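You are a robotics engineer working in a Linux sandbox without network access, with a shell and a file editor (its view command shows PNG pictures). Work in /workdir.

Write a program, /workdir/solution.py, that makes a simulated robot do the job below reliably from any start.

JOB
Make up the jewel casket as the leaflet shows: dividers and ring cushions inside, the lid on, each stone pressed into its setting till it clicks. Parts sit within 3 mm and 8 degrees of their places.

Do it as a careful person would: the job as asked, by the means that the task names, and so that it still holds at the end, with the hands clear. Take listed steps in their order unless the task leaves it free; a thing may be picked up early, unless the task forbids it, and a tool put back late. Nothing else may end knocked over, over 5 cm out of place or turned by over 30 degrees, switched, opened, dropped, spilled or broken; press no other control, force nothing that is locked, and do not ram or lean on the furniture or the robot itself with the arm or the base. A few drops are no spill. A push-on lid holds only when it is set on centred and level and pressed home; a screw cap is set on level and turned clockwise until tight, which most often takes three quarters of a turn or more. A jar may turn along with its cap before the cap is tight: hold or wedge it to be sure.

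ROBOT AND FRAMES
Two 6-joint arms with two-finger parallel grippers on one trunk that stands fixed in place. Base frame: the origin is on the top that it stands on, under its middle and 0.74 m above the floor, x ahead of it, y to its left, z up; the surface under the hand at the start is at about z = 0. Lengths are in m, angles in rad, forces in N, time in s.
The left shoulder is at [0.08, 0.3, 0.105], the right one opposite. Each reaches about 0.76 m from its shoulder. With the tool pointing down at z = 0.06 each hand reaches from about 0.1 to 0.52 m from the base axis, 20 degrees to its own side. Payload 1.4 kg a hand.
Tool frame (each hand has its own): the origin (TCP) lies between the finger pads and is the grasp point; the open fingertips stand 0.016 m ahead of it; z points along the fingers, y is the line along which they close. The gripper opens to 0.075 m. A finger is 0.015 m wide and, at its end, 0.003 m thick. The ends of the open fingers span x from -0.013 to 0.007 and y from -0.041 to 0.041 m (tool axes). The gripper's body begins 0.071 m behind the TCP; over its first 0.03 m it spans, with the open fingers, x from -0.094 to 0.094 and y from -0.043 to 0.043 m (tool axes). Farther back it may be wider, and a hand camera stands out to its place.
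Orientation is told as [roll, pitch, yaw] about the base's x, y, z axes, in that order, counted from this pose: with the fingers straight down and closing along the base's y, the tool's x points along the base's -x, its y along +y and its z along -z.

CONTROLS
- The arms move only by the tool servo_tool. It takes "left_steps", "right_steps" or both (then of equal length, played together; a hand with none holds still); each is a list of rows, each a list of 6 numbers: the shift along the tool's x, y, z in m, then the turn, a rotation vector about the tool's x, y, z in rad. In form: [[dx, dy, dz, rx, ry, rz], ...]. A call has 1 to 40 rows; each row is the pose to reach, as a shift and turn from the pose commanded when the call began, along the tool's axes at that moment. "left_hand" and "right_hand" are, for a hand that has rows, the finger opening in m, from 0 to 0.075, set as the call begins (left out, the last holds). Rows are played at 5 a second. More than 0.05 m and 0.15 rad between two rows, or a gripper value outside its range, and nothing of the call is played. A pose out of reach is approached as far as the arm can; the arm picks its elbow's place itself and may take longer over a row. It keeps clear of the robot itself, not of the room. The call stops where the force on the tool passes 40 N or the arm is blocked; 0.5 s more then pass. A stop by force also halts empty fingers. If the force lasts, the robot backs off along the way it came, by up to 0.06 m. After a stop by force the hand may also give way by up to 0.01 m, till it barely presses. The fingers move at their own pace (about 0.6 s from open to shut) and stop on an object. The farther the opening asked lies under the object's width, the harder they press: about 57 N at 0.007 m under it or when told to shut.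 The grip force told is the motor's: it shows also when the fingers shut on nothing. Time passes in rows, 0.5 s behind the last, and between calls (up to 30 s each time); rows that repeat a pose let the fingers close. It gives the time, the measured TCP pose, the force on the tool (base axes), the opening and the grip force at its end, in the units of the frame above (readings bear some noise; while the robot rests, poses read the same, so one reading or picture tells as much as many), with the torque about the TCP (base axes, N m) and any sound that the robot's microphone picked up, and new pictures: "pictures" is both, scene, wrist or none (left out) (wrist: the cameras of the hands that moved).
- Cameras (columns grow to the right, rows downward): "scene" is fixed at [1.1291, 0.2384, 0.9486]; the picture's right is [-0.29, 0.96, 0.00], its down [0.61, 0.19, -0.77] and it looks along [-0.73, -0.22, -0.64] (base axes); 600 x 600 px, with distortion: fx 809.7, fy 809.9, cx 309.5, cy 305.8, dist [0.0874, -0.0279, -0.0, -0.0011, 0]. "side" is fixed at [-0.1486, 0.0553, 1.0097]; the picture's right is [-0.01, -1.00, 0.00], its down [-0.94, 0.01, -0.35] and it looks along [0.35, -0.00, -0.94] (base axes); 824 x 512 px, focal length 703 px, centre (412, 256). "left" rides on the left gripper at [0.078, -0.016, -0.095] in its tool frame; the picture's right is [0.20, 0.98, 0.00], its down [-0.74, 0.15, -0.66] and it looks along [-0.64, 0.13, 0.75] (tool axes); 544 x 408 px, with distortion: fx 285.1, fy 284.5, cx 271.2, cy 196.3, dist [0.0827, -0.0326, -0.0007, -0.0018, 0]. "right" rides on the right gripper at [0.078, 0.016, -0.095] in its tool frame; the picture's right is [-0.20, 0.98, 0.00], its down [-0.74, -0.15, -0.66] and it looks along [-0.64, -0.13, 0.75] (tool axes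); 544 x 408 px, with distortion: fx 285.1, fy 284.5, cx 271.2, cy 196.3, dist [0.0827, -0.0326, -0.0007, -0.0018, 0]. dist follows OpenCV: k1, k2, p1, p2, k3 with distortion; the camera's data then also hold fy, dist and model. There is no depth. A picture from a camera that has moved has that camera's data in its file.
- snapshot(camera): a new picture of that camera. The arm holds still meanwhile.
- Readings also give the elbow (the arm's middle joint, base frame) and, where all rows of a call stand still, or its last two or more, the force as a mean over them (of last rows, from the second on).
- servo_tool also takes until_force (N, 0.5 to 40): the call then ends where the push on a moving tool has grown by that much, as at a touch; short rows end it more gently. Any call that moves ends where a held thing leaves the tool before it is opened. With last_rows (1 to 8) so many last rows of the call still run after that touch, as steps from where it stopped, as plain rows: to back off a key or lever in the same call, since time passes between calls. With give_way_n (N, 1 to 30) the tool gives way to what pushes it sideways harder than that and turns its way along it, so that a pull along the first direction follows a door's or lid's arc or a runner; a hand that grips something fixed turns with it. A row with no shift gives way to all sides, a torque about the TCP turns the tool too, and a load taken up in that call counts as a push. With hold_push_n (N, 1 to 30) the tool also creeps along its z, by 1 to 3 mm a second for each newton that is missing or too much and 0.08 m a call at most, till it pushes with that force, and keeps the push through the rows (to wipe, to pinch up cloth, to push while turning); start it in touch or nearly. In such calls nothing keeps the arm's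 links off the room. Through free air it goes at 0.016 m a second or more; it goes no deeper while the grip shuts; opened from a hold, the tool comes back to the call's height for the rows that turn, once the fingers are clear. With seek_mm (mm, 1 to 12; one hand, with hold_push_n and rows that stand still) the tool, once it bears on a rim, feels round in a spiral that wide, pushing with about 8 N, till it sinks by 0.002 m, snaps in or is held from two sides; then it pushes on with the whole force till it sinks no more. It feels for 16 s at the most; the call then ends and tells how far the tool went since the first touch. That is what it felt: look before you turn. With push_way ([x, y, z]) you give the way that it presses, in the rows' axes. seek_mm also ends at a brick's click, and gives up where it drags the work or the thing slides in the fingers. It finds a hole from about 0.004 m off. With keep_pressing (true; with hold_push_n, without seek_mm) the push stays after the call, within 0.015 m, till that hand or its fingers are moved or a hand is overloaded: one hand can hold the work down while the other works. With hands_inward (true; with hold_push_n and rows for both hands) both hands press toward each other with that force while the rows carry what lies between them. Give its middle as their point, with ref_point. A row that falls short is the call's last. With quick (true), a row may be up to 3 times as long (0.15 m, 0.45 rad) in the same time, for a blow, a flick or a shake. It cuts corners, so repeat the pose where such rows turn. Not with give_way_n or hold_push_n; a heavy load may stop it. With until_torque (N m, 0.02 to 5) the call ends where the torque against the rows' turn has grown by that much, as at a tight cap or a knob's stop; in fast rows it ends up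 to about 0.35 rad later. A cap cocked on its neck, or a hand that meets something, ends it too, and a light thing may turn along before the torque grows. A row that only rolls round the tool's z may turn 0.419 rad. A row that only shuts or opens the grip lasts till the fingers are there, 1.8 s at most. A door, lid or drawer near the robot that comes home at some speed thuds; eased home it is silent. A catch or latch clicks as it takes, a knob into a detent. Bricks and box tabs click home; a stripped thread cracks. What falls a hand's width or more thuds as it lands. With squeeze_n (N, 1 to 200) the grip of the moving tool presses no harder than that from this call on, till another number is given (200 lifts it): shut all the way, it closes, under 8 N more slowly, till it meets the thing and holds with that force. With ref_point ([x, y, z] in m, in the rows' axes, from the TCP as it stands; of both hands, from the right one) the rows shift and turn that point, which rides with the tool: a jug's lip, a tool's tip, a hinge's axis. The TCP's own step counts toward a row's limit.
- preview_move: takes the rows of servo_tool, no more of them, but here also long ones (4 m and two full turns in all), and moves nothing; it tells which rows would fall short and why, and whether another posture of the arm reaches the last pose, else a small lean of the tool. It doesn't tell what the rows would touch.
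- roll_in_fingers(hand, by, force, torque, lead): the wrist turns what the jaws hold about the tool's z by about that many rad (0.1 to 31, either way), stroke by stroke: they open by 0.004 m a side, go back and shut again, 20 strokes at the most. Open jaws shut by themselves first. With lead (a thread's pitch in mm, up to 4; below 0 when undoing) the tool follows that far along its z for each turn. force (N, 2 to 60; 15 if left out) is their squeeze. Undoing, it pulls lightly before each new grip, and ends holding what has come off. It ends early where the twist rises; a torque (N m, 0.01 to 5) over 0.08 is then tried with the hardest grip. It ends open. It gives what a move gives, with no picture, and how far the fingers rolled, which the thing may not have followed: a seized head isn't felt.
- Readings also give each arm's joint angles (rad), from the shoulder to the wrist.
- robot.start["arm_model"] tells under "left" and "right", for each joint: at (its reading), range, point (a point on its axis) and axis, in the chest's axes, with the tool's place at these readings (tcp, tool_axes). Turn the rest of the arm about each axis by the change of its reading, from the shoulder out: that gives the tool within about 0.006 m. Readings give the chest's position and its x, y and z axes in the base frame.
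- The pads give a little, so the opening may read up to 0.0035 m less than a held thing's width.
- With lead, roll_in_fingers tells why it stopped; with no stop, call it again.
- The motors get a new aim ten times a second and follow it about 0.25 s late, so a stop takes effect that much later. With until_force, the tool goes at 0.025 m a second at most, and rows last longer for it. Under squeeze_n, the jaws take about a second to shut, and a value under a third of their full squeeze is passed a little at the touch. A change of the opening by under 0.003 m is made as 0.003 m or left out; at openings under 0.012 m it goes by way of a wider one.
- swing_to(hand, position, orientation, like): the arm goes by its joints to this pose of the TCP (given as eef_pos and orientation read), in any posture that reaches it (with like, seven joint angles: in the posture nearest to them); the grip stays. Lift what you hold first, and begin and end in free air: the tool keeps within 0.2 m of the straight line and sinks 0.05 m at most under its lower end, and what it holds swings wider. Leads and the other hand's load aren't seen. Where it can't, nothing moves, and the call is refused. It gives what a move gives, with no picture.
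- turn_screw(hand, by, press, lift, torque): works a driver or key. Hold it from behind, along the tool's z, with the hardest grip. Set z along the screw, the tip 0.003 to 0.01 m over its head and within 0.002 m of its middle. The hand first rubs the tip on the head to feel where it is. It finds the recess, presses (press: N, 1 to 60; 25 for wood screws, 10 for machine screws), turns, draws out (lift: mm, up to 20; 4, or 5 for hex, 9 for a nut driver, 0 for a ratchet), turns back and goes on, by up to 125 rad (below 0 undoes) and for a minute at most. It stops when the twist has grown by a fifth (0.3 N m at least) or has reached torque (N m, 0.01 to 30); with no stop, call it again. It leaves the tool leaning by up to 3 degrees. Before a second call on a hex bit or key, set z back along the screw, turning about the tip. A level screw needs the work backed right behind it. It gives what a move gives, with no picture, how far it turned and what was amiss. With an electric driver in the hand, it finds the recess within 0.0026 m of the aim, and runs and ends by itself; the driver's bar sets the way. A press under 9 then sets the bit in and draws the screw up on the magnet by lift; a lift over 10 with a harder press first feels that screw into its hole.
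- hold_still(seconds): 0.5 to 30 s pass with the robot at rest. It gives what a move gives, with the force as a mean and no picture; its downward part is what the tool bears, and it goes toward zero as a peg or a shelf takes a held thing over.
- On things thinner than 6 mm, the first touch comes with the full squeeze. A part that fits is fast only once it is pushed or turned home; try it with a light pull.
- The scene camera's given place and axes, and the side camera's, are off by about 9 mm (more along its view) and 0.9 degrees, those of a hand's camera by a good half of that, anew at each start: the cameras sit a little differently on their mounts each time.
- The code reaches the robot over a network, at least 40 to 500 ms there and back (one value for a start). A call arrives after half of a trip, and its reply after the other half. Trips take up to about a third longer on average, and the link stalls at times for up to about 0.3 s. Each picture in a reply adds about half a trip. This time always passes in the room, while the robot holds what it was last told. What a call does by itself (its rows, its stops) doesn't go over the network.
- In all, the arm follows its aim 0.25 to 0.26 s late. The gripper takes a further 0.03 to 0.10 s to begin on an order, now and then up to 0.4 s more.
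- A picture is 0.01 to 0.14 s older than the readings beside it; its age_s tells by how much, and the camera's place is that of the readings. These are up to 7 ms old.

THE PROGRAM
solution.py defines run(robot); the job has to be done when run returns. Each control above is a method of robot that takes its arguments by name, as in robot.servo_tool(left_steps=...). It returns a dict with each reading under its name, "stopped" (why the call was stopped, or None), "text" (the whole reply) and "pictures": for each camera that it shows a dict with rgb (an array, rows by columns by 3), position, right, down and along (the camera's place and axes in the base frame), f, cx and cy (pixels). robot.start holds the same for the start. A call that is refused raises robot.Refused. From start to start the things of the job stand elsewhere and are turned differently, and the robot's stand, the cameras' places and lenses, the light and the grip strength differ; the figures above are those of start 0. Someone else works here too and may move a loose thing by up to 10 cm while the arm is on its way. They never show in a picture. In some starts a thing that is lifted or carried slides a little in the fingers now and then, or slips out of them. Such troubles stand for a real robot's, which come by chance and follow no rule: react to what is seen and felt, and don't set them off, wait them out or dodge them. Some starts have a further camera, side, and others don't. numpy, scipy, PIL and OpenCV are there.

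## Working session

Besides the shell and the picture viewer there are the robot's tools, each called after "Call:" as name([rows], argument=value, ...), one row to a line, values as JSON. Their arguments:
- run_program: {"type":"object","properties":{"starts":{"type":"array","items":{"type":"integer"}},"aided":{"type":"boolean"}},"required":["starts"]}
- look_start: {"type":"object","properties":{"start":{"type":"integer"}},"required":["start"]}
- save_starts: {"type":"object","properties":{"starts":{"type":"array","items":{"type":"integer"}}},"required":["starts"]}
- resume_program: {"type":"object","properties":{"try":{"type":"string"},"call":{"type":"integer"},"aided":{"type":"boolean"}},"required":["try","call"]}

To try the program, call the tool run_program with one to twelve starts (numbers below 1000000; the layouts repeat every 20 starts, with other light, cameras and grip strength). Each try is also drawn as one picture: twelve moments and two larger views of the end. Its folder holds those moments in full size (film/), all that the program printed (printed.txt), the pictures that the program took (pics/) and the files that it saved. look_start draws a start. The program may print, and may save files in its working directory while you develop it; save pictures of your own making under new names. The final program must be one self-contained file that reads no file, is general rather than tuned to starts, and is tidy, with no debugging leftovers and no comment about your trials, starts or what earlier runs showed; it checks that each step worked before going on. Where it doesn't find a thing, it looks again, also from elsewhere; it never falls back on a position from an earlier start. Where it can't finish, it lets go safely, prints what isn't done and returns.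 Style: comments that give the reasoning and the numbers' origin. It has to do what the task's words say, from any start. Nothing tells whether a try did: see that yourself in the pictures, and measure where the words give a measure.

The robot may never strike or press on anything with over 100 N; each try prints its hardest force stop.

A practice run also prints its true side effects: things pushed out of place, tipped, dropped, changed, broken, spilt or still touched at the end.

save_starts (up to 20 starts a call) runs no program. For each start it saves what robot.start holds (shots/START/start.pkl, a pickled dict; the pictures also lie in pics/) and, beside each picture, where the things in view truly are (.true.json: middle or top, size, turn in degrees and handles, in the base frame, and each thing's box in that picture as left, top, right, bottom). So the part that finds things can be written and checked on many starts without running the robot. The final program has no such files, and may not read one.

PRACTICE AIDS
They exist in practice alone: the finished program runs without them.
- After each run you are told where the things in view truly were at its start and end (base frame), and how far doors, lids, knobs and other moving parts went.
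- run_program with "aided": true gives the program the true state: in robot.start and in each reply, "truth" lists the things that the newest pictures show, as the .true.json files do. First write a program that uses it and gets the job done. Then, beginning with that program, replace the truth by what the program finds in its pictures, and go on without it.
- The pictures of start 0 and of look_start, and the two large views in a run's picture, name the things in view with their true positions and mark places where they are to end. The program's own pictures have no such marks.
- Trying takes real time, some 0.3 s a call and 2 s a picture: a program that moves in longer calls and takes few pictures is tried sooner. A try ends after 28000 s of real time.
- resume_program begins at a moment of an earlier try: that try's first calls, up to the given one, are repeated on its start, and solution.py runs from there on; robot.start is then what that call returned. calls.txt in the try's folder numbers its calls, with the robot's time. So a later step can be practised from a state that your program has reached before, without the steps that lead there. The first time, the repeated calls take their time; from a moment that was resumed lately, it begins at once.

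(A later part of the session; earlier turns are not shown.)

```bash
cd /workdir && cat src/10_shapes* src/20_vision*
```

```text
"""Makes up the jewel casket in the leaflet's order, guided by the two hand cameras.

The arms' readings are some degrees and millimetres off, while the parts fit to about half a
millimetre. So every picture is matched against the outlines of the bench, which calibrates
the arm that took it, and every part is steered by where it is seen to be.

All places are in the bench frame: its origin lies on the table under the middle of the
casket's wooden frame, x runs across the mat toward the leaflet, y along the mat toward the
dividers, z up. Poses are 4 x 4 matrices; a twist is a shift followed by a rotation vector.
"""
import collections
import copy
import itertools

import cv2
import numpy as np
from scipy.spatial.transform import Rotation

MM = 0.001
DEG = np.pi / 180
UP = np.array([0.0, 0.0, 1.0])


# ---------------------------------------------------------------- poses

def pose(position=(0, 0, 0), turn=(0, 0, 0)):
    """The pose with this position and rotation vector. Like the functions that follow, it also
    takes whole arrays of them."""
    position, turn = np.broadcast_arrays(np.asarray(position, float), np.asarray(turn, float))
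    matrix = np.zeros(turn.shape[:-1] + (4, 4))
    turns = Rotation.from_rotvec(turn.reshape(-1, 3).copy()).as_matrix()
    matrix[..., :3, :3] = turns.reshape(turn.shape + (3,))
    matrix[..., :3, 3], matrix[..., 3, 3] = position, 1
    return matrix


def from_twist(twist):
    return pose(twist[..., :3], twist[..., 3:])


def to_twist(matrix):
    shift = matrix[..., :3, 3]
    turn = Rotation.from_matrix(matrix[..., :3, :3].reshape(-1, 3, 3)).as_rotvec()
    return np.concatenate([shift, turn.reshape(shift.shape)], -1)


inverse = np.linalg.inv


def apply(matrix, points):
    shift = matrix[..., :3, 3] if np.ndim(points) == 1 else matrix[..., None, :3, 3]
    return np.asarray(points, float) @ matrix[..., :3, :3].swapaxes(-1, -2) + shift


def flat(x, y, z=0.0, yaw=0.0):
    """A level pose."""
    return pose((x, y, z), np.multiply.outer(yaw, UP))


def raised(matrix, height):
    return pose(np.multiply.outer(height, UP)) @ matrix


def yaw_of(matrix):
    return np.arctan2(matrix[..., 1, 0] - matrix[..., 0, 1], matrix[..., 0, 0] + matrix[..., 1, 1])


def tilt_of(matrix):
    return np.arccos(np.clip(matrix[..., 2, 2], -1, 1))


def angle_between(first, second):
    trace = (first[..., :3, :3] * second[..., :3, :3]).sum((-1, -2))
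    return np.arccos(np.clip((trace - 1) / 2, -1, 1))


def length(vector):
    return np.linalg.norm(vector, axis=-1)


def unit(vector):
    return vector / (length(vector)[..., None] + 1e-12)


def spread(shift, turn):
    """The covariance of a twist from its standard deviations (numbers or triples)."""
    return np.diag(np.r_[np.broadcast_to(shift, 3), np.broadcast_to(turn, 3)] ** 2)


def carry_twist(matrix):
    """The 6 x 6 map of a small twist about a pose's own axes to one about its parent's."""
    turn, (x, y, z) = matrix[:3, :3], matrix[:3, 3]
    lever = np.array([[0, -z, y], [z, 0, -x], [-y, x, 0]])
    return np.block([[turn, lever @ turn], [np.zeros((3, 3)), turn]])


# ---------------------------------------------------------------- shapes
# Things are described as convex solids, given by their corners. The sizes (written in mm)
# are those of the kit and of the gripper, measured by triangulation from the hand cameras.

def block(x0, x1, y0, y1, z0, z1):
    return np.array(list(itertools.product((x0, x1), (y0, y1), (z0, z1))), float) * MM


def oval(a, b, count=32):
    angle = np.arange(count) * 2 * np.pi / count
    return np.c_[a * np.cos(angle), b * np.sin(angle)]


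def cut_square(half, cut):
    return np.array([[sx * (half - cut * k), sy * (half - cut * (1 - k))]
                     for sx in (-1, 1) for sy in (-1, 1) for k in (0, 1)])


def stack(*layers):
    """A solid through several outlines, each given with its height."""
    return np.vstack([np.c_[xy, np.full(len(xy), z)] for xy, z in layers]) * MM


def cabochon(a, b):
    """A stone with a straight girdle under a low dome."""
    layers = (1, 0), (1, 9.6), (0.9, 10.9), (0.7, 12.2), (0.4, 13.3), (0.1, 14)
    return stack(*[(oval(a * scale, b * scale, 20), z) for scale, z in layers])


def rounded_block(a, b, height, radius):
    eighth = unit(np.array(list(itertools.product((0, 1, 2), repeat=3)))[1:])
    corner = np.array([a, b, height / 2]) - radius + eighth * radius
    return np.vstack([corner * signs + UP * height / 2
                      for signs in itertools.product((-1, 1), repeat=3)]) * MM


class Solid:
    """A convex solid, the colour cue that marks its outline, and how far off it can be seen."""

    def __init__(self, corners, cue, sight=0.35, fine=False):
        self.corners, self.cue, self.sight = corners, cue, sight
        self.fine = fine  # so thin that a wide search would take its neighbour for it


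MAT_TOP = 12 * MM
MAT_HALF = np.array([124.5, 309.0]) * MM
MAT_COLOUR = np.array([72.0, 80.0, 74.0])
LEAFLET_HALF, LEAFLET_LENGTH, LEAFLET_LEAN = 0.21, 0.297, 26.5 * DEG  # an A3 sheet on an easel
RIM_TOP = 46 * MM
MAT = Solid(block(-124.8, 123.8, -309.3, 309.3, 11.99, 12), 'mat', sight=0.45)
FRAME = Solid(block(-58.2, 58.2, -80.3, 80.3, 12, 21.3), 'wood')
OPENING = Solid(block(-43.5, 43.5, -65.6, 65.6, 45.19, 45.2), 'lining')
RIBS = [Solid(corners, 'rib', sight=0.22, fine=True)
        for wall in (-1, 1) for side in (-1, 1) for corners in (
            block(side * 2, side * 4.5, wall * 63.8, wall * 61, 16, 37.7),
            block(wall * 41.7, wall * 38.9, -22 + side * 2, -22 + side * 4.5, 16, 37.7),
            block(wall * 41.7, wall * 38.9, 22 + side * 2, 22 + side * 4.5, 16, 37.7))]

# The finger as three cross-sections along the tool's z. Each has the corners front inside,
# front outside, rear inside and rear outside, as (x, distance from the pad's face).
FINGER_SECTIONS = [
    (13.4, [(6.9, -0.1), (6.9, 2.9), (-4.5, -0.1), (-4.5, 0.9)]),
    (-6.6, [(7.0, 0.4), (5.3, 6.8), (-21.9, 0.15), (-21.9, 1.15)]),
    (-42.0, [(7.0, 2.8), (7.3, 18.7), (-55.7, 3.1), (-55.7, 4.1)]),
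    (-66.0, [(8.0, 4.0), (8.0, 24.0), (-92.0, 4.0), (-92.0, 22.0)]),
]
FINGERTIP = 14.5 * MM  # ahead of the TCP, found by touching the mat
HAND_BODY = np.array(  # the gripper's body, then the wrist behind it
    list(itertools.product(np.linspace(-94, 12, 8), np.linspace(-43, 43, 7), (-71, -105)))
    + list(itertools.product(np.linspace(-90, 0, 4), (-45, 0, 45), (-140, -180, -220)))) * MM
HAND_CAMERA = np.array(  # its housing and stalk, as counted from the lens
    list(itertools.product((0, 17, 35), (-18, 0, 18), (0, -19, -38)))
    + list(itertools.product((-25, -50), (-18, 18), (-15, -35)))) * MM
HAND_FACE = block(-94, 0, -60, 60, -72, -66)  # the part of the gripper's body that the camera sees


def finger_solids(gap):
    """Both fingers in the tool frame, each as three solids from the tip back."""
    rings = [np.array([(x, y, z) for x, y in ring]) * MM + (0, gap / 2, 0)
             for z, ring in FINGER_SECTIONS]
    return [Solid(np.vstack(pair) * (1, side, 1), 'finger')
            for pair in zip(rings, rings[1:]) for side in (-1, 1)]


def hand_points(gap, lens):
    """Points all over the hand, closest together at the fingertips, for finding collisions."""
    rings = np.array([[(x, y, z) for x, y in ring] for z, ring in FINGER_SECTIONS]) * MM
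    rings[0, :, 2] = FINGERTIP
    points = []
    for level in (0, 0.15, 0.3, 0.5, 0.75, 1, 1.2, 1.45, 1.7, 2, 2.5, 3):
        k = min(int(level), 2)
        ring = rings[k] + (rings[k + 1] - rings[k]) * (level - k)
        points += [ring[:2] + (ring[2:] - ring[:2]) * share for share in np.linspace(0, 1, 5)]
    finger = np.vstack(points) + (0, gap / 2, 0)
    return np.vstack([finger, finger * (1, -1, 1), HAND_BODY, HAND_CAMERA + lens])


class Obstacle:
    """An upright prism with half sizes (a, b) between two heights; round if b is None."""

    def __init__(self, place, a, b, bottom, top):
        self.into = inverse(place @ pose((0, 0, (bottom + top) / 2)))
        self.half, self.radius = ((0, 0), a) if b is None else ((a, b), 0)
        self.half_height = (top - bottom) / 2
        self.top = apply(place, (0, 0, top))[2]

    def distance(self, points):
        local = np.abs(apply(self.into, points))
        x, y = local[..., 0] - self.half[0], local[..., 1] - self.half[1]
        aside = corner_distance(x, y) - self.radius
        return corner_distance(aside, local[..., 2] - self.half_height)

    def hides(self, points, eye, margin=-0.2 * MM):
        """Which points lie behind it, taken as a box and grown by the margin."""
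        half = np.r_[np.add(self.half, self.radius), self.half_height] + margin
        start = apply(self.into, points)
        ray = apply(self.into, eye) - start + 1e-12
        low, high = (-half - start) / ray, (half - start) / ray
        enter, leave = np.minimum(low, high).max(-1), np.maximum(low, high).min(-1)
        return (leave > np.maximum(enter, 0)) & (enter < 1)


def box(place, a, b, bottom, top):
    """An obstacle with its sizes in mm."""
    return Obstacle(place, a * MM, b and b * MM, bottom * MM, top * MM)


CASKET_BOX = box(np.eye(4), 47, 69, 12, 46)
FRAME_BOX = box(np.eye(4), 58.2, 80.3, 12, 21.3)
MAT_BOX = box(np.eye(4), 124.5, 309.3, 0, 12)
TABLE_BOX = box(np.eye(4), 330, 600, -50, 0)


def corner_distance(x, y):
    """The signed distance from the quarter plane where both x and y are negative."""
    return np.hypot(np.maximum(x, 0), np.maximum(y, 0)) + np.minimum(np.maximum(x, y), 0)


def clearance(places, points, obstacles, enough=0.03):
    """For each pose, how near the points that it carries come to any obstacle."""
    places = np.reshape(places, (-1, 4, 4))
    room = np.full(len(places), enough)
    # Taken in small clusters, most points are ruled out by the distance of their middle.
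    cells = np.unique(np.floor(points / 0.045), axis=0, return_inverse=True)[1].ravel()
    clusters = [points[cells == cell] for cell in range(cells.max() + 1)]
    middles = apply(places, [cluster.mean(0) for cluster in clusters])
    radii = np.array([length(cluster - cluster.mean(0)).max() for cluster in clusters])
    for obstacle in obstacles:
        near = obstacle.distance(middles) - radii < room[:, None]
        for k in np.flatnonzero(near.any(0)):
            close = near[:, k]
            distance = obstacle.distance(apply(places[close], clusters[k])).min(1)
            room[close] = np.minimum(room[close], distance)
    return room


# ---------------------------------------------------------------- pictures

def log_ratio(rgb, first, second):
    """Colour ratios do not change with shade. The 6 keeps the grain of dark pixels small."""
    return np.log((rgb[..., first] + 6) / (rgb[..., second] + 6))


def redness(rgb):
    return log_ratio(rgb, 0, 1)


def blueness(rgb):
    return log_ratio(rgb, 2, 1)


def is_mat(rgb):
    return (redness(rgb) < 0.02) & (redness(rgb) > -0.3) & (np.abs(blueness(rgb) + 0.06) < 0.2)


# For each cue: a measure that drops from inside an outline to outside, the least drop that
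# counts as an edge, and a test of the colours found inside and outside.
CUES = {
    'mat': (lambda c: -redness(c), 0.1, lambda i, o: is_mat(i) & (redness(o) > 0.1)),
    'wood': (redness, 0.1, lambda i, o: is_mat(o) & (redness(i) > 0.1)),
    'lining': (lambda c: -c[..., 0] / 100, 0.15, lambda i, o: blueness(i) > 0.1),
    'rib': (lambda c: log_ratio(c, 0, 2), 0.12, lambda i, o: blueness(o) > 0.05),
    'finger': (lambda c: -np.log(c.mean(-1) + 6), 0.2, lambda i, o: i.mean(-1) < 130),
    'gold': (lambda c: -blueness(c) + redness(c) / 2, 0.1, lambda i, o: blueness(i) < -0.1),
    'divider': (lambda c: log_ratio(c, 0, 2), 0.15, lambda i, o: redness(i) > 0.15),
}


class View:
    """A picture from a hand's camera, with its lens and its pose in the bench frame."""

    def __init__(self, picture, gain):
        self.rgb = picture['rgb'].astype(np.float32) * gain.astype(np.float32)
        self.focal = np.array([picture['f'], picture.get('fy', picture['f'])])
        self.centre = np.array([picture['cx'], picture['cy']])
        self.dist = np.asarray(picture.get('dist', np.zeros(5)), float)
        self.camera = np.eye(4)
        self.blocked = np.zeros(self.rgb.shape[:2], np.uint8)
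        self.blobs = {}  # by colour, filled when first asked for

    @property
    def eye(self):
        return self.camera[:3, 3]

    def project(self, points):
        """Pixels of points, by OpenCV's lens model. Points far outside the view stay outside."""
        local = (np.asarray(points, float) - self.eye) @ self.camera[:3, :3]
        xy = local[..., :2] / np.maximum(local[..., 2:], 1e-3)
        x, y = xy[..., 0], xy[..., 1]
        k1, k2, p1, p2 = self.dist[:4]
        r2 = np.minimum(x * x + y * y, 2.0)
        radial = 1 + k1 * r2 + k2 * r2 * r2
        near = r2 < 2.0
        bent = np.stack([x * radial + near * (2 * p1 * x * y + p2 * (r2 + 2 * x * x)),
                         y * radial + near * (2 * p2 * x * y + p1 * (r2 + 2 * y * y))], -1)
        return np.clip(bent * self.focal + self.centre, -5000, 5000)

    def rays(self, pixels):
        """The directions in which the pixels look."""
        bent = ((np.asarray(pixels, float) - self.centre) / self.focal).reshape(-1, 1, 2)
        xy = cv2.undistortPoints(bent, np.eye(3), self.dist)[:, 0]
        return unit(np.c_[xy, np.ones(len(xy))] @ self.camera[:3, :3].T)

    def shows(self, pixels, border=4):
        """Which pixels lie in the picture and clear of the hand and of what it holds."""
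        rows, columns = self.blocked.shape
        u, v = np.round(pixels[..., 0]).astype(int), np.round(pixels[..., 1]).astype(int)
        inside = (u >= border) & (u < columns - border) & (v >= border) & (v < rows - border)
        return inside & (self.blocked[np.clip(v, 0, rows - 1), np.clip(u, 0, columns - 1)] == 0)

    def without(self, shapes, margin=4):
        """The same view with some convex shapes blocked out, and a margin of pixels round them."""
        other = copy.copy(self)
        other.blocked, other.blobs = self.blocked.copy(), {}
        for corners in shapes:
            hull = cv2.convexHull(np.round(self.project(corners)).astype(np.int32))
            cv2.fillConvexPoly(other.blocked, hull, 1)
            cv2.polylines(other.blocked, [hull], True, 1, 2 * margin)
        return other

    def sample(self, pixels):
        return cv2.remap(self.rgb, pixels.astype(np.float32), None, cv2.INTER_LINEAR,
                         borderMode=cv2.BORDER_REPLICATE)

    def plan(self, height, centre, half, step):
        """The picture laid on a level plane: colours, where they are valid, and their places."""
        xs, ys = (centre[k] + np.arange(-half[k], half[k], step) for k in (0, 1))
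        points = np.stack([*np.meshgrid(xs, ys, indexing='ij'),
                           np.full((len(xs), len(ys)), height)], -1)
        pixels = self.project(points)
        return self.sample(pixels), self.shows(pixels), points


def outline(corners, eye, spacing):
    """Points along the outline of a convex solid, a given angle apart as seen from the eye,
    and the outline's direction at each."""
    rays = corners - eye
    axis = unit(rays.mean(0))
    if (unit(rays) @ axis).min() < 0.2:  # a wide flat solid right under the eye
        axis = -UP
    across = unit(np.cross(axis, (0.36, 0.48, 0.8)))
    depth = np.maximum(rays @ axis, 1e-3)
    image = np.c_[rays @ across, rays @ np.cross(axis, across)] / depth[:, None]
    order = cv2.convexHull((image * 1000).astype(np.float32), returnPoints=False)[:, 0]
    start = corners[order]
    edge = np.roll(start, -1, 0) - start
    angle = np.linalg.norm(edge, axis=1) / np.linalg.norm(start + edge / 2 - eye, axis=1)
    travelled = np.r_[0, np.cumsum(angle)]
    marks = np.arange(spacing / 2, travelled[-1], spacing)
    k = np.searchsorted(travelled, marks) - 1
    return start[k] + edge[k] * ((marks - travelled[k]) / angle[k])[:, None], unit(edge[k])


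def find_edges(view, cue, pixels, normals, reach):
    """How far along each normal the cue's edge lies, in pixels, and where one was found."""
    measure, least, plausible = CUES[cue]
    steps = np.arange(-reach - 3, reach + 3.01, 0.5)
    line = pixels[:, None] + normals[:, None] * steps[:, None]
    along = normals[:, None, ::-1] * (1, -1)
    colours = sum(view.sample(line + along * k) for k in (-1, 0, 1)) / 3
    kernel = np.array([[1, 2, 2, 1, 0, -1, -2, -2, -1]]) / 6
    drop = cv2.filter2D(measure(colours).astype(np.float32), -1, kernel)[:, 6:-6]
    steps = steps[6:-6]
    best = (drop * (1 - 0.4 * (steps / (reach + 1)) ** 2)).argmax(1)
    index = np.arange(len(pixels))
    window = colours[index[:, None], best[:, None] + np.arange(13)]
    inner, outer = window[:, 1:4].mean(1), window[:, -4:-1].mean(1)
    # Blur mixes colours linearly, so the exact place is where their difference changes fastest.
    # Most of the common brightness is left out of it, since shadows lie along many edges.
    common = unit(unit(inner) + unit(outer))
    contrast = inner - outer - 0.7 * common * ((inner - outer) * common).sum(1, keepdims=True)
    slope = np.maximum(-np.diff((window * contrast[:, None]).sum(2)), 0) ** 2
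    slope *= np.hanning(14)[1:-1]
    offset = steps[best] + slope @ (np.arange(12) - 5.5) / 2 / (slope.sum(1) + 1e-9)
    found = (drop[index, best] > least) & (best > 0) & (best < len(steps) - 1)
    return offset, found & plausible(inner, outer)


def match_outline(view, solids, place, reach, hidden=None):
    """Matches the outlines of solids at a place. Gives the model's points, the pixels and normals
    of the edges found for them, and how many points were looked for."""
    eye = apply(inverse(place), view.eye)
    found, sought = [], 0
    for solid in solids:
        if solid.fine and reach > 4:
            continue
        size = np.ptp(solid.corners, axis=0).max()
        points, ways = outline(solid.corners, eye, (2.5 if size < 0.05 else 5) / view.focal[0])
        pixels = view.project(apply(place, points))
        keep = view.shows(pixels) & (np.linalg.norm(points - eye, axis=1) < solid.sight)
        if hidden is not None and keep.any():
            keep &= ~hidden(points, eye, solid)
        if not keep.any():
            continue
        points, ways, pixels = points[keep], ways[keep], pixels[keep]
        normals = unit(view.project(apply(place, points + ways * 1e-4)) - pixels)[:, ::-1] * (1, -1)
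        inward = view.project(apply(place, points + (solid.corners.mean(0) - points) * 1e-3))
        normals *= -np.sign(((inward - pixels) * normals).sum(1, keepdims=True))
        offset, good = find_edges(view, solid.cue, pixels, normals, reach)
        good &= view.shows(pixels + normals * offset[:, None])
        found.append((points[good], (pixels + normals * offset[:, None])[good], normals[good]))
        sought += len(points)
    if not found:
        return np.zeros((0, 3)), np.zeros((0, 2)), np.zeros((0, 2)), 0
    return (*(np.concatenate(column) for column in zip(*found)), sought)


class Fit:
    """The pose that lays the outlines of some solids on the edges in one or more views.

    The guess counts as a measurement with the given covariance. The search narrows from round
    to round (reaches, in pixels). With slack, each view may be off by about that distance.
    Results: place; information, what the edges alone tell of it; count, the number of points
    within a pixel of their edge; share, their part of all points looked for.
    """

    EDGE_NOISE = 0.8  # pixels; thrice the scatter, since neighbouring points err alike

    def __init__(self, views, solids, guess, covariance, reaches, hidden=None, slack=0.0):
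        size = 6 + 3 * len(views)
        prior = np.eye(size) / max(slack, 1e-6) ** 2
        prior[:6, :6] = np.linalg.inv(covariance)
        self.place, shifts = guess, np.zeros((len(views), 3))
        for reach in reaches:
            matches = [match_outline(view, solids, pose(shift) @ self.place, reach, hidden)
                       for view, shift in zip(views, shifts)]
            for _ in range(3):
                normal, gradient, errors = np.zeros((size, size)), np.zeros(size), []
                for k, (view, match) in enumerate(zip(views, matches)):
                    error, slope = self._linearise(view, pose(shifts[k]) @ self.place, *match[:3])
                    rows = np.zeros((len(error), size))
                    rows[:, :6] = slope
                    rows[:, 6 + 3 * k:9 + 3 * k] = slope[:, :3] @ self.place[:3, :3].T
                    weight = 1 / (1 + (error / (reach / 3)) ** 2) ** 2 / self.EDGE_NOISE ** 2
                    normal += rows.T @ (rows * weight[:, None])
                    gradient += rows.T @ (weight * error)
                    errors.append(error)
                state = np.r_[to_twist(inverse(guess) @ self.place), shifts.ravel()]
                step = -np.linalg.solve(normal + prior, gradient + prior @ state)
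                self.place = self.place @ from_twist(step[:6])
                shifts = shifts + step[6:].reshape(-1, 3)
        errors = np.abs(np.concatenate(errors))
        self.shifts = shifts
        self.information = normal[:6, :6]
        self.covariance = np.linalg.inv(normal + prior)[:6, :6]
        self.sought = sum(match[3] for match in matches)
        self.count = int((errors < 1).sum())
        self.share = self.count / max(self.sought, 1)
        self.quality = np.exp(-(errors / 0.7) ** 2).sum() / max(self.sought, 1)

    @staticmethod
    def _linearise(view, place, points, pixels, normals):
        """Each point's distance from its edge, and how that changes with a twist of the place."""
        world = apply(place, points)
        at = view.project(world)
        pull = np.stack([((view.project(world + 1e-5 * axis) - at) * normals).sum(1) / 1e-5
                         for axis in place[:3, :3].T], 1)
        return ((at - pixels) * normals).sum(1), np.c_[pull, np.cross(points, pull)]


def hidden_on_bench(points, eye, solid):
    """The casket hides what lies behind it; its ribs show only through its opening."""
    if solid.cue == 'rib':
        share = (RIM_TOP - points[:, 2:]) / (eye[2] - points[:, 2:])
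        return (np.abs(points + (eye - points) * share)[:, :2] > (41 * MM, 63 * MM)).any(1)
    if solid.corners[:, 2].max() > RIM_TOP - 1.5 * MM:
        return np.zeros(len(points), bool)
    return CASKET_BOX.hides(points, eye)


def hidden_on_fingers(points, eye, solid):
    """Only the fingers' long edges and tips are outlines, not the joints between the solids."""
    joints = np.array([z for z, _ in FINGER_SECTIONS[1:]]) * MM
    return (np.abs(points[:, 2:] - joints) < 1.5 * MM).any(1) | (points[:, 2] < -40 * MM)


def best_pattern_match(field, valid, pattern_at, yaws):
    """Slides turned patterns over a plan. Gives the best sum, its cell and its yaw."""
    field = np.where(valid, field, 0).astype(np.float32)
    best = (-np.inf, None, None)
    for yaw in yaws:
        score = cv2.filter2D(field, -1, pattern_at(yaw), borderType=cv2.BORDER_CONSTANT)
        cell = np.unravel_index(score.argmax(), score.shape)
        best = max(best, (float(score[cell]), cell, yaw), key=lambda entry: entry[0])
    return best


def turned_grid(half, step, yaw):
    """The cells of a square pattern, in the axes of a thing turned by yaw."""
    ticks = np.arange(-round(half / step), round(half / step) + 1) * step
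    x, y = np.meshgrid(ticks, ticks, indexing='ij')
    return x * np.cos(yaw) + y * np.sin(yaw), y * np.cos(yaw) - x * np.sin(yaw)


def is_lining(rgb):
    return (blueness(rgb) > 0.22) & (redness(rgb) < 0.05) & (redness(rgb) > -0.45)


def spot_casket(view, centre):
    """Where the blue inside of the casket lies in a view: its pose and the share of it seen."""
    step = 3 * MM
    colours, valid, points = view.plan(RIM_TOP, centre, (0.25, 0.45), step)

    def pattern(yaw):
        x, y = turned_grid(0.095, step, yaw)
        distance = np.maximum(np.abs(x) - 43 * MM, np.abs(y) - 65 * MM)
        return np.where(distance < 0, 1, np.where(distance < 15 * MM, -1, 0)).astype(np.float32)

    score, cell, yaw = best_pattern_match(is_lining(colours) - 0.3, valid, pattern,
                                          np.arange(-32, 33, 4) * DEG)
    x, y = turned_grid(0.095, step, yaw)
    inside = ((np.abs(x) < 43 * MM) & (np.abs(y) < 65 * MM)).astype(np.float32)
    blue = cv2.filter2D((is_lining(colours) & valid).astype(np.float32), -1, inside / inside.sum())
    return flat(*points[cell][:2], 0, yaw), blue[cell]


def spot_leaflet(views):
    """The pose of the leaflet's foot: a line of its width with wood before it and paper behind."""
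    step, wood = 2 * MM, 0
    for view in views:
        colours, valid, points = view.plan(0, (0.19, 0), (0.07, 0.42), step)
        valid &= (length(points - view.eye) < 0.5) & ~CASKET_BOX.hides(points, view.eye)
        wood = wood + valid * np.clip((log_ratio(colours, 0, 2) - 0.28) / 0.12, -1, 1)

    def pattern(yaw):
        x, y = turned_grid(0.235, step, yaw)
        paper = (x > 0) & (np.abs(y) < LEAFLET_HALF)
        return (np.where(paper, -1, 1) * (np.abs(x) < 8 * MM)).astype(np.float32)

    _, cell, yaw = best_pattern_match(wood, True, pattern, np.arange(-15, 15.1, 1) * DEG)
    return flat(*points[cell][:2], 0, yaw)
```

```bash
cd /workdir && cat src/25_blobs* src/30_model* 
```

```text
# ---------------------------------------------------------------- stones and cushions in pictures

# For each colour: its typical redness and blueness once the picture is balanced on the mat, and
# a looser test that also takes in the glossy sides, which mirror the table.
COLOURS = {
    'turquoise': ((-0.8, 0.0), lambda red, blue: (red < -0.25) & (blue < 0.25)),
    'lapis': ((-0.25, 0.75), lambda red, blue: blue > 0.08 + np.maximum(-red, 0) / 2),
    'amethyst': ((0.38, 0.6), lambda red, blue: (blue > 0.08) & (red > 0)),
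    'carnelian': ((0.76, -0.62), lambda red, blue: (red > 0.6) & (blue < -0.2)),
    'cushion': ((0.77, 0.07), lambda red, blue: (red > 0.35) & (np.abs(blue - 0.03) < 0.18)),
}


def chroma(rgb):
    return np.stack([redness(rgb), blueness(rgb)], -1)


def colour_cue(typical):
    return lambda c: chroma(c) @ unit(np.array(typical)), 0.08, lambda inner, outer: True


CUES.update({name: colour_cue(typical) for name, (typical, _) in COLOURS.items()})


class Blob:
    """A patch of one colour, kept as the planes through the eye that touch it all round.
    The convex thing behind the patch touches each of these planes too."""

    WAYS = oval(1, 1, 36)

    def __init__(self, view, colour, pixels):
        self.view, self.eye = view, view.eye
        # The outermost pixels in each direction are moved onto the exact edge.
        lead = pixels @ self.WAYS.T
        weight = np.exp(2 * (lead - lead.max(0)))
        rim = weight.T @ pixels / weight.sum(0)[:, None]
        rim += self.WAYS * (lead.max(0) - (rim * self.WAYS).sum(1))[:, None]
        offset, found = find_edges(view, colour, rim, self.WAYS, 2.5)
        rim += self.WAYS * np.where(found, offset, 0)[:, None]
        rays = view.rays(rim)
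        self.ray = unit(rays.mean(0))
        self.radius = length(rays - self.ray).mean()  # as an angle
        normals = unit(np.cross(rays, view.rays(rim + self.WAYS[:, ::-1] * (1, -1))))
        normals *= np.sign(((rays - self.ray) * normals).sum(1, keepdims=True))
        clear = found & view.shows(rim[:, None] + oval(1.5, 1.5, 4), 2).all(1)
        self.rays, self.normals = rays[clear], normals[clear]

    def drop_hidden_planes(self, middle, obstacles):
        """Where something stands before the thing, the patch ends at that outline instead."""
        points = self.eye + self.rays * length(middle - self.eye)
        clear = np.ones(len(points), bool)
        for obstacle in obstacles:
            if obstacle.top > middle[2]:
                clear &= ~obstacle.hides(points, self.eye, 1.5 * MM)
        self.rays, self.normals = self.rays[clear], self.normals[clear]

    def at_height(self, height):
        return self.eye + self.ray * (height - self.eye[2]) / self.ray[2]

    def miss(self, point):
        """How far the patch's middle lies beside a point."""
        return length(np.cross(point - self.eye, self.ray))

    @property
    def whole(self):
        return len(self.normals) / len(self.WAYS)


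def find_blobs(view, colour):
    if colour in view.blobs:
        return view.blobs[colour]
    typical, test = COLOURS[colour]
    tints = chroma(cv2.GaussianBlur(view.rgb, (0, 0), 0.7))
    mask = (test(tints[..., 0], tints[..., 1]) & (view.blocked == 0)).astype(np.uint8)
    square = np.ones((3, 3), np.uint8)
    mask = cv2.morphologyEx(mask, cv2.MORPH_OPEN, square)
    count, labels = cv2.connectedComponents(cv2.dilate(mask, square))  # bridges the cushion's slit
    labels *= mask
    blobs = view.blobs[colour] = []
    for label in np.flatnonzero(np.bincount(labels.ravel(), minlength=count)[1:] >= 30) + 1:
        pixels = np.argwhere(labels == label)
        if np.linalg.norm(np.median(tints[tuple(pixels.T)], axis=0) - typical) < 0.38:
            blobs.append(Blob(view, colour, pixels[:, ::-1].astype(float)))
    return blobs


def fit_blobs(corners, blobs, guesses, covariance, floors=None):
    """Moves a convex shape from each guess until it touches the planes of some blobs.

    Each guess also counts as a measurement, with the covariance of a twist about its own axes.
    Each patch may be swollen or shrunk by blur, and each view but the last, which is the one that
    the arm steers by, shifted by about 0.7 mm. Given the heights of some floors, the shape's
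    lowest corner is drawn to the nearest one.
    Gives the poses and their costs (robust sums of squared errors, in standard deviations).
    """
    normals = np.vstack([blob.normals for blob in blobs])
    eyes = np.vstack([np.tile(blob.eye, (len(blob.normals), 1)) for blob in blobs])
    owner = np.repeat(np.eye(len(blobs)), [len(blob.normals) for blob in blobs], axis=0)
    pixel = np.linalg.norm(guesses[0][:3, 3] - eyes, axis=1) / 285
    nuisance = np.hstack([owner[:, :-1] * column[:, None] * 0.7 * MM for column in normals.T]
                         + [owner * pixel[:, None] / 3])
    # Glossy rims mirror what is behind them, so patches come out small: by half a pixel on top,
    # and by more, and less evenly, on the underside.
    under = np.clip(0.3 - 2 * normals[:, 2], 0, 1)
    noise = (0.5 + 0.7 * under) * pixel
    heights = (normals * eyes).sum(1) + (0.5 + 0.6 * under) * pixel
    if floors is not None:  # one more plane, which no view's errors affect
        normals, noise, heights = np.vstack([normals, -UP]), np.r_[noise, 0.4 * MM], np.r_[heights, 0]
        nuisance = np.vstack([nuisance, np.zeros(nuisance.shape[1])])
    prior = np.eye(6 + nuisance.shape[1])
    prior[:6, :6] = np.linalg.inv(covariance)
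    guesses = np.array(guesses)
    state, middle = np.zeros((len(guesses), len(prior))), corners.mean(0)
    for width in (8, 6, 4, 3, 2, 2, 2, 2, 2):
        moves = np.tile(np.eye(4), (len(guesses), 1, 1))  # the turns are about the middle
        moves[:, :3, :3] = Rotation.from_rotvec(state[:, 3:6]).as_matrix()
        moves[:, :3, 3] = state[:, :3] + middle - moves[:, :3, :3] @ middle
        places = guesses @ moves
        local = normals @ places[:, :3, :3]
        lead = local @ (corners - middle).T
        # A softened maximum, so that the touching point glides along faces and does not jump.
        touch = np.exp((lead - lead.max(2, keepdims=True)) / (0.15 * MM))
        touch = touch @ (corners - middle) / touch.sum(2, keepdims=True)
        error = lead.max(2) + local @ middle + places[:, :3, 3] @ normals.T - heights
        error += state[:, 6:] @ nuisance.T
        if floors is not None:
            gaps = error[:, -1:] + floors
            error[:, -1] = np.take_along_axis(gaps, np.abs(gaps).argmin(1)[:, None], 1)[:, 0]
        slope = np.concatenate([normals @ guesses[:, :3, :3],
                                np.cross(touch, local) @ moves[:, :3, :3].transpose(0, 2, 1),
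                                np.broadcast_to(nuisance, (len(state), *nuisance.shape))], 2)
        ratio = (error / noise / width) ** 2
        costs = width ** 2 * np.log1p(ratio).sum(1) + ((state @ prior) * state).sum(1)
        pull = (slope / (noise ** 2 * (1 + ratio))[..., None]).transpose(0, 2, 1)
        state -= np.linalg.solve(pull @ slope + prior,
                                 pull @ error[..., None] + (state @ prior)[..., None])[..., 0]
    return places, costs


# ---------------------------------------------------------------- the arm's model

JOINTS = [0, 1, 3, 4, 5, 6]  # the readings list seven; the third does not exist on this arm
TOOL_DOWN = np.diag([-1.0, 1.0, -1.0])  # the tool's axes at roll, pitch and yaw 0


def tool_pose(position, yaw=0.0, pitch=0.0, roll=0.0):
    matrix = pose(position)
    matrix[:3, :3] = Rotation.from_euler('xyz', (roll, pitch, yaw)).as_matrix() @ TOOL_DOWN
    return matrix


class Chain:
    """An arm's nominal kinematics in the base frame, from robot.start['arm_model']."""

    def __init__(self, model, chest):
        self.axes = unit(np.array(model['axis'], float)[JOINTS])
        self.points = np.array(model['point'], float)[JOINTS] + chest
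        self.zero = np.array(model['at'], float)[JOINTS]
        self.limits = np.array(model['range'], float)[JOINTS]
        self.tool = pose(np.array(model['tcp']) + chest)
        self.tool[:3, :3] = Rotation.from_matrix(np.array(model['tool_axes']).T).as_matrix()

    def forward(self, angles):
        """The tool's pose, and each joint's axis and a point on it."""
        turns = pose(self.points, (angles - self.zero)[..., None] * self.axes) @ pose(-self.points)
        for k in range(1, 6):
            turns[..., k, :, :] = turns[..., k - 1, :, :] @ turns[..., k, :, :]
        axes = (turns[..., :3, :3] @ self.axes[..., None])[..., 0]
        points = (turns[..., :3, :3] @ self.points[..., None])[..., 0] + turns[..., :3, 3]
        return turns[..., 5, :, :] @ self.tool, axes, points

    def jacobian(self, angles):
        """The tool's pose, and how its shift and turn in the base frame follow each joint."""
        tool, axes, points = self.forward(angles)
        shifts = np.cross(axes, tool[..., None, :3, 3] - points)
        return tool, np.concatenate([shifts, axes], -1).swapaxes(-1, -2)

    def solve(self, targets, seed=None):
        """Joint angles for tool poses, elbow up and whatever the limits, and which were found."""
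        shape, targets = targets.shape[:-2], targets.reshape(-1, 4, 4)
        angles = self._seed(targets) if seed is None else np.tile(seed, (len(targets), 1))
        unsolved = np.arange(len(targets))
        for _ in range(20):
            tool, slope = self.jacobian(angles[unsolved])
            error = to_twist(targets[unsolved] @ inverse(tool))
            error[:, :3] = targets[unsolved, :3, 3] - tool[:, :3, 3]
            back = slope.swapaxes(1, 2)
            step = np.linalg.solve(back @ slope + 1e-5 * np.eye(6), back @ error[..., None])[..., 0]
            angles[unsolved] += step / np.maximum(np.abs(step).max(1, keepdims=True) / 0.4, 1)
            unsolved = unsolved[np.abs(error).max(1) > 1e-4]
            if not len(unsolved):
                break
        found = ~np.isin(np.arange(len(targets)), unsolved)
        return angles.reshape(shape + (6,)), found.reshape(shape)

    def _seed(self, targets):
        """A half-bent arm that points at the wrist's place, with the hand rolled to suit."""
        wrist = apply(targets, (-0.044, 0, -0.2)) - self.points[0]
        bearing = np.arctan2(wrist[:, 1], wrist[:, 0])
        roll = (yaw_of(targets[:, :3, :3] @ TOOL_DOWN) - bearing + np.pi) % (2 * np.pi) - np.pi
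        angles = np.tile([0, 0.3, 1.6, 1.2, np.pi / 2, 0], (len(targets), 1))
        angles[:, 0] = bearing * np.sign(self.axes[0, 2])
        angles[:, 5] = roll * np.sign(self.axes[5, 2])
        return angles

    def margin(self, angles):
        return np.minimum(angles - self.limits[:, 0], self.limits[:, 1] - angles).min(-1)

    def load(self, angles):
        """The torque of the arm's own weight about each joint, from rough link masses in kg."""
        tool, axes, points = self.forward(angles)
        shoulder, elbow, pitch, yaw, roll = np.moveaxis(points, -2, 0)[1:]
        masses = [(1.15, (shoulder + elbow) / 2), (0.7, (elbow + pitch) / 2), (0.45, yaw),
                  (0.37, roll), (0.75, apply(tool, (-0.035, 0, -0.1)))]
        torque = np.zeros(np.shape(angles))
        for link, (mass, middle) in enumerate(masses, start=2):
            moment = np.cross(middle[..., None, :] - points[..., :link, :], -9.81 * mass * UP)
            torque[..., :link] += (axes[..., :link, :] * moment).sum(-1)
        return torque


class Calibration:
    """A Kalman filter for where the hand truly is, given the joint readings.

    Its 28 states are errors of: the arm's base (a twist), the joints' zeros, the hand on its
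    flange (a twist), the stiffness of four joints, and what else holds only near the present
    posture. The spreads and the two tables below come from fitting these states to views of
    the bench; they leave about 0.4 mm and 0.1 degrees.
    """

    BASE, ZEROS, FLANGE, FLEX, LOCAL = (slice(0, 6), slice(6, 12), slice(12, 18), slice(18, 22),
                                        slice(22, 28))
    FLEX_PER_NM = np.array([0, 0.07, 0.06, 0.48, 0.28, 0]) * DEG
    BACKLASH = np.array([0.1, 0.02, 0.01, 0.02, 0.05, 0.06]) * DEG
    LOCAL_SPREAD = np.array([0.08, 0.06, 0.08, 0.12, 0.12, 0.15]) * DEG

    def __init__(self, chain):
        self.chain = chain
        self.base = np.eye(4)
        self.state = np.zeros(28)
        self.covariance = np.diag(np.r_[
            np.array([30, 30, 5]) * MM, np.array([0.3, 0.7, 6]) * DEG,
            np.array([0.6, 0.9, 0.9, 2.5, 2.0, 2.2]) * DEG,
            np.array([0.6, 0.8, 1.0]) * MM, np.full(3, 0.3 * DEG),
            np.array([0.04, 0.1, 0.2, 0.25]) * DEG, self.LOCAL_SPREAD] ** 2)
        self.sense = np.zeros(6)  # the side of its backlash that each joint last drove on

    def travel(self, change):
        """The further the joints have turned, the less of the local errors still holds."""
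        self.sense = np.clip(self.sense + change / 0.003, -1, 1)
        keep = np.ones(28)
        keep[self.LOCAL] = np.exp(-np.linalg.norm(change) / 0.8 - 0.01)
        self.state *= keep
        self.covariance *= np.outer(keep, keep)
        self.covariance[self.LOCAL, self.LOCAL] += np.diag(
            (1 - keep[self.LOCAL] ** 2) * self.LOCAL_SPREAD ** 2)

    def _joint_errors(self, angles):
        flex = self.FLEX_PER_NM + np.r_[0, self.state[self.FLEX], 0]
        return (self.state[self.ZEROS] + self.state[self.LOCAL] - self.BACKLASH * self.sense
                + flex * self.chain.load(angles))

    def ends(self):
        return self.base @ from_twist(self.state[self.BASE]), from_twist(self.state[self.FLANGE])

    def tool(self, angles):
        """The true pose of the tool in the bench frame at these readings."""
        base, flange = self.ends()
        return base @ self.chain.forward(angles + self._joint_errors(angles))[0] @ flange

    def angles_for(self, targets, seed=None):
        """The readings at which the tool truly has these poses, and how far the joints then are
        from their ends (-1 for a pose that is too far away)."""
        base, flange = self.ends()
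        angles, found = self.chain.solve(inverse(base) @ targets @ inverse(flange), seed)
        angles = angles - self._joint_errors(angles - self.state[self.ZEROS])
        return angles, np.where(found, self.chain.margin(angles), -1.0)

    def _slope(self, angles):
        """How each state moves the hand, as a twist in the bench frame."""
        base, _ = self.ends()
        tool, axes, points = self.chain.forward(angles + self._joint_errors(angles))
        joints = carry_twist(base) @ np.r_[np.cross(points, axes).T, axes.T]
        return np.hstack([carry_twist(base), joints, carry_twist(base @ tool),
                          (joints * self.chain.load(angles))[:, 1:5], joints])

    def doubt(self, angles):
        """The covariance of the hand's pose, as a twist in the bench frame."""
        slope = self._slope(angles)
        return slope @ self.covariance @ slope.T

    def correct(self, angles, fit):
        """Takes in a fit of the bench that was made with the doubt above as its covariance.

        Where the bench seems shifted one way, the hand is off the other way. The fit has
        already weighed the picture against the prediction, so its result is passed on to the
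        states in full.
        """
        slope = self._slope(angles)
        doubt = slope @ self.covariance @ slope.T
        gain = self.covariance @ slope.T @ np.linalg.inv(doubt)
        self.state -= gain @ to_twist(fit.place)
        self.covariance -= gain @ (doubt - fit.covariance) @ gain.T
```

```bash
cd /workdir && cat src/40_arm*
```

```text
# ---------------------------------------------------------------- moving an arm

WIDE_OPEN = 0.075
TRAVEL_HEIGHT = 0.115  # the fingertips then pass 2 cm over a stone on the knob of the closed lid
LIMIT_MARGIN = 0.025  # rad kept from a joint's end, so that small corrections remain possible
STIFFNESS = np.array([80, 80, 80, 10, 10, 10.0])  # N m per rad, from each joint's give under load
STEP = 2.5 * MM  # a little more than the joints' friction swallows
MOST_LAG = np.r_[3 * MM, 3 * MM, 2.5 * MM, np.full(3, 1.2 * DEG)]  # about 1.5 N and 0.2 N m
RUBBING_LAG = MOST_LAG * (3, 3, 1, 1, 1, 1)


class Trouble(Exception):
    """A step did not work out; the text says what was seen or felt."""


def between(start, end, share):
    """The pose at this share of the straight way from one pose to another."""
    return start @ from_twist(np.multiply.outer(share, to_twist(inverse(start) @ end)))


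class Arm:
    """One arm with its hand and camera. Its poses are the true ones, in the bench frame."""

    def __init__(self, robot, side):
        self.robot, self.side = robot, side
        self.chain = Chain(robot.start['arm_model'][side], np.array(robot.start['chest position']))
        self.calibration = Calibration(self.chain)
        self.reply = robot.start
        self.angles = self._read_angles()
        self.aim = self.angles  # where the arm would be if nothing held it back
        self.thrust = np.zeros(6)  # the part of the aim that is meant as a push
        self.heard = ''
        self.load = None  # the part in the fingers
        picture = robot.start['pictures'][side]
        axes = np.column_stack([picture[key] for key in ('right', 'down', 'along')])
        camera = pose(picture['position'], Rotation.from_matrix(axes).as_rotvec())
        self.mount = inverse(self.chain.forward(self.angles)[0]) @ camera
        self.mount_doubt = spread(np.array([6, 5, 9]) * MM, 0.35 * DEG)
        self.mount_views = []
        self.gain = np.ones(3)
        self.placed = False  # whether it knows where the bench is

    def _read_angles(self):
        """The joint angles behind the read pose, which has more digits than they have."""
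        roll, pitch, yaw = self.reply[self.side + '_orientation']
        rough = np.array(self.reply[self.side + '_joint angles'])[JOINTS]
        read = tool_pose(self.reply[self.side + '_eef_pos'], yaw, pitch, roll)
        exact, found = self.chain.solve(read, rough)
        return exact if found else rough

    @property
    def tool(self):
        return self.calibration.tool(self.angles)

    @property
    def gap(self):
        return self.reply[self.side + '_finger_gap']

    @property
    def foot(self):
        """Where the arm's first axis stands."""
        return apply(self.calibration.ends()[0], self.chain.points[0]) * (1, 1, 0)

    def hand(self, gap=WIDE_OPEN):
        return hand_points(gap, self.mount[:3, 3])

    # ------------------------------------------------------------ postures

    def margins(self, tools):
        return self.calibration.angles_for(tools)[1]

    def posture(self, target, margin=LIMIT_MARGIN):
        """Readings for a pose, or for the nearest with the same TCP. The wrist's pitch ends at
        88 degrees, so high or far away the fingers have to point outward."""
        axis = unit(np.cross(target[:3, 3] - self.foot, UP))
        leans = np.arange(0, 70, 2)[:, None] * DEG
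        leaning = pose(target[:3, 3], axis * leans) @ pose(-target[:3, 3]) @ target
        angles, margins = self.calibration.angles_for(leaning)
        angles[:, 5] = np.clip(angles[:, 5], *(self.chain.limits[5] + (0.03, -0.03)))
        usable = (margins != -1) & (self.chain.margin(angles) > margin)
        if not usable.any():
            raise Trouble(f'the {self.side} arm cannot reach that far')
        return angles[usable.argmax()]

    def aim_at(self, point, distance, roll=0.0):
        """Readings that point the fingers at a point from this far, as upright as possible, or
        None. The camera's clearest view is of what lies that way."""
        outward = point - self.foot
        leans = np.arange(0, 55, 5)[:, None] * DEG
        tools = (pose(point, unit(np.cross(outward, UP)) * leans)
                 @ tool_pose(UP * distance, np.arctan2(outward[1], outward[0]) + roll))
        angles, margins = self.calibration.angles_for(tools)
        usable = (margins > LIMIT_MARGIN) & (tools[:, 2, 3] > TRAVEL_HEIGHT - 5 * MM)
        return angles[usable.argmax()] if usable.any() else None

    def _joint_steps(self, start, end, stride):
        """Even steps between two postures, short enough for servo_tool's 0.05 m and 0.15 rad."""
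        probes = self.chain.forward(np.linspace(start, end, 9))[0]
        moves = to_twist(inverse(probes[:-1]) @ probes[1:])
        count = 8 * max(length(moves[:, :3]).max() / stride, length(moves[:, 3:]).max() / 0.13)
        return list(np.linspace(start, end, int(count) + 2)[1:])

    def _route(self, stations):
        """Readings that lead by the joints through some postures without sagging on the way."""
        path = [self.angles]
        for station in stations:
            for step in self._joint_steps(path[-1], station, 0.1):
                place = self.calibration.tool(step)
                sagging = TRAVEL_HEIGHT - 5 * MM - place[2, 3]
                lifted = self.posture(raised(place, sagging)) if sagging > 0 else step
                path += self._joint_steps(path[-1], lifted, 0.035)
        return path[1:]

    # ------------------------------------------------------------ calls to the robot

    def _take_in(self, reply):
        self.reply, before = reply, self.angles
        self.angles = self._read_angles()
        self.calibration.travel(self.angles - before)
        self.heard += str(reply.get('heard') or '')

    def rest(self):
        self._take_in(self.robot.hold_still(seconds=0.5))

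    def send(self, rows, gap=None, **options):
        """One call of servo_tool."""
        options[self.side + '_steps'] = np.asarray(rows, float).tolist()
        if gap is not None:
            options[self.side + '_hand'] = float(np.clip(gap, 0, WIDE_OPEN))
        self._take_in(self.robot.servo_tool(**options))
        if self.reply['stopped']:  # the robot then takes the measured pose as its command
            self.aim, self.thrust = self.angles, np.zeros(6)
            raise Trouble(f'the {self.side} arm was {self.reply["stopped"]}')

    def set_gap(self, gap, **options):
        """Moves the fingers and waits for them at rest, since the arm trembles during rows."""
        self.send(np.zeros((1, 6)), gap, **options)
        for _ in range(5):
            before = self.gap
            self.rest()
            note('      gap', None, None, want=round(gap * 1e3, 1), before=round(before * 1e3, 1), now=round(self.gap * 1e3, 1))  #D
            if abs(self.gap - before) < 0.3 * MM:
                break

    def _follow(self, path, **options):
        """Plays a list of joint readings. Rows count from the last command."""
        for first in range(0, len(path), 20):
            steps = np.array(path[first:first + 20])
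            origin = inverse(self.chain.forward(self.aim)[0])
            self.send(to_twist(origin @ self.chain.forward(steps)[0]), **options)
            self.aim = steps[-1]

    def _fly(self, path, **options):
        """In free air the rows are counted from the read pose, which cancels the sag so far."""
        self.aim, self.thrust = self.angles + self.thrust, np.zeros(6)
        self._follow(path, **options)

    # ------------------------------------------------------------ through free air

    def move(self, target, stride=0.015, **options):
        """Goes straight to a pose, with the fingers leaning where the reach requires it."""
        start, path = self.tool, [self.angles]
        count = int(length(target[:3, 3] - start[:3, 3]) / stride) + 1
        for place in between(start, target, np.arange(1, count + 1) / count):
            path += self._joint_steps(path[-1], self.posture(place, 0.003), 1.3 * stride)
        self._fly(path[1:], **options)

    def rise(self):
        missing = TRAVEL_HEIGHT - self.tool[2, 3]
        if missing > 4 * MM:
            self.move(raised(self.tool, missing), stride=0.02)

    def swing(self, angles, obstacles, **options):
        """Goes to a posture above all that lies on the bench. The joints' own way is an arc; if
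        that comes near something tall, the hand goes by a point nearer to the shoulder."""
        self.rise()
        hand = self.hand()
        halfway = self.calibration.tool((self.angles + angles) / 2)
        inward = unit((self.foot - halfway[:3, 3]) * (1, 1, 0))
        routes = []
        for detour in (0, 0.04, 0.08, -0.05):
            via = [self.posture(pose(inward * detour + UP * 0.02) @ halfway)] if detour else []
            path = self._route(via + [angles])
            room = clearance(self.calibration.tool(np.array(path)), hand, obstacles)
            routes.append((room.min(), path))
            if room.min() > min(0.015, room[0], room[-1]) - MM:
                break
        self._fly(max(routes, key=lambda route: route[0])[1], **options)

    def travel(self, target, obstacles, **options):
        """Goes to a pose from straight above."""
        above = raised(target, max(TRAVEL_HEIGHT - target[2, 3], 0))
        self.swing(self.posture(above), obstacles, **options)
        self.move(target, stride=0.02)

    # ------------------------------------------------------------ in and near touch

    def creep(self, target, force=0.0, most_lag=MOST_LAG):
        """A small, exact move that is safe in touch, with a downward push in N.

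        Friction leaves the arm short of its aim, so that lag is added to the next aim; but only
        up to a limit, lest the push on whatever blocks the way add up. The push itself comes
        from aiming each joint as far ahead as its stiffness needs for its share of the force.
        """
        slope = self.chain.jacobian(self.angles)[1]
        lag = np.clip(slope @ (self.aim - self.thrust - self.angles), -most_lag, most_lag)
        angles, margin = self.calibration.angles_for(target, self.angles)
        if margin < -0.03:
            raise Trouble(f'the {self.side} arm cannot reach that far')
        self.thrust = -force * slope[2] / STIFFNESS
        aim = angles + np.linalg.solve(slope, lag) + self.thrust
        self._follow(self._joint_steps(self.aim, aim, 0.012))

    def ease(self):
        """Takes every push back; else the hand would spring as soon as the fingers open."""
        path = self._joint_steps(self.aim, self.angles, 0.012)
        self.thrust = np.zeros(6)
        self._follow(path)

    def lower(self, target, feel=(), push=1.0):
        """Goes down to a pose in small steps. As no joint reverses on the way, the tool keeps
        within 0.3 mm of the line. Where it comes to bear on something, it adds the push (N), and
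        then rubs toward each shift in feel until it sinks again. Gives the height that is left."""
        shifts, aside, stalls = iter(feel), np.zeros(3), 0
        for _ in range(120):
            left = self.tool[2, 3] - target[2, 3]
            if left < 0.5 * MM:
                break
            self.creep(pose(aside + UP * max(left - STEP, 0)) @ target, push * (stalls > 0),
                       RUBBING_LAG if stalls >= 3 else MOST_LAG)
            sunk = left - (self.tool[2, 3] - target[2, 3])
            note('      lower', self, target, sunk=round(sunk * 1e3, 1), aside=aside * 1e3)  #D
            stalls = 0 if sunk > min(0.7 * MM, left / 2) else stalls + 1
            if stalls == 0 and aside.any():
                aside = (self.tool[:3, 3] - target[:3, 3]) * (1, 1, 0)
            if stalls >= 2 and left < 1.2 * MM:
                break
            if stalls and stalls % 3 == 0:
                aside = next(shifts, None)
                if aside is None:
                    break
        return self.tool[2, 3] - target[2, 3]

    # ------------------------------------------------------------ the camera

    def _view(self, picture, tool, gap):
        view = View(picture, self.gain)
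        view.camera = tool @ self.mount
        hand = [solid.corners for solid in finger_solids(gap)] + [HAND_FACE]
        return view.without([apply(tool, corners) for corners in hand], 3)

    def picture(self):
        """A view from the hand's camera, posed as the calibration expects."""
        self.rest()
        picture = self.robot.snapshot(camera=self.side)['pictures'][self.side]
        self._calibrate_mount(View(picture, self.gain))
        return self._view(picture, self.tool, self.gap)

    def blank_view(self):
        """The geometry of a view with open fingers, in the tool frame, for planning."""
        return self._view(self.robot.start['pictures'][self.side], np.eye(4), WIDE_OPEN)

    def _calibrate_mount(self, view):
        """The camera sits up to 2 cm off its stated place; the empty fingers show where. That is
        too far for one search, so the first fit starts from all round. A few more views, at
        other openings, then fix the place to about 0.1 mm."""
        opening = round(self.gap, 2)
        if self.load is not None or self.gap < 0.015 or self.mount_views.count(opening) >= 2:
            return
        view.camera = self.mount

        def fit_from(guess, reaches):
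            return Fit([view], finger_solids(self.gap), guess, self.mount_doubt, reaches,
                       hidden_on_fingers)

        guess = np.eye(4)
        if not self.mount_views:
            shifts = np.array(list(itertools.product((-8, 0, 8), (-6, 0, 6), (-13, 0, 13)))) * MM
            guess = max((fit_from(pose(shift), (20, 10, 4)) for shift in shifts),
                        key=lambda fit: fit.quality).place
        fit = fit_from(guess, (5, 3, 2, 2))
        note('    mount', None, None, side=self.side, share=round(fit.share, 2), at=(inverse(fit.place) @ self.mount)[:3, 3] * 1e3)  #D
        if fit.share > 0.65:
            self.mount, self.mount_doubt = inverse(fit.place) @ self.mount, fit.covariance
            self.mount_views.append(opening)

    def balance_colours(self, view):
        """Scales the colour channels so that the mat always looks the same, whatever the light."""
        colours, valid, points = view.plan(MAT_TOP, (0, 0), MAT_HALF - 0.01, 4 * MM)
        valid &= (np.abs(points[..., :2]) > (0.065, 0.09)).any(-1) & is_mat(colours)
        if valid.sum() > 100:
            change = MAT_COLOUR / np.median(colours[valid], axis=0)
            self.gain = self.gain * change
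            view.rgb *= change.astype(np.float32)
```

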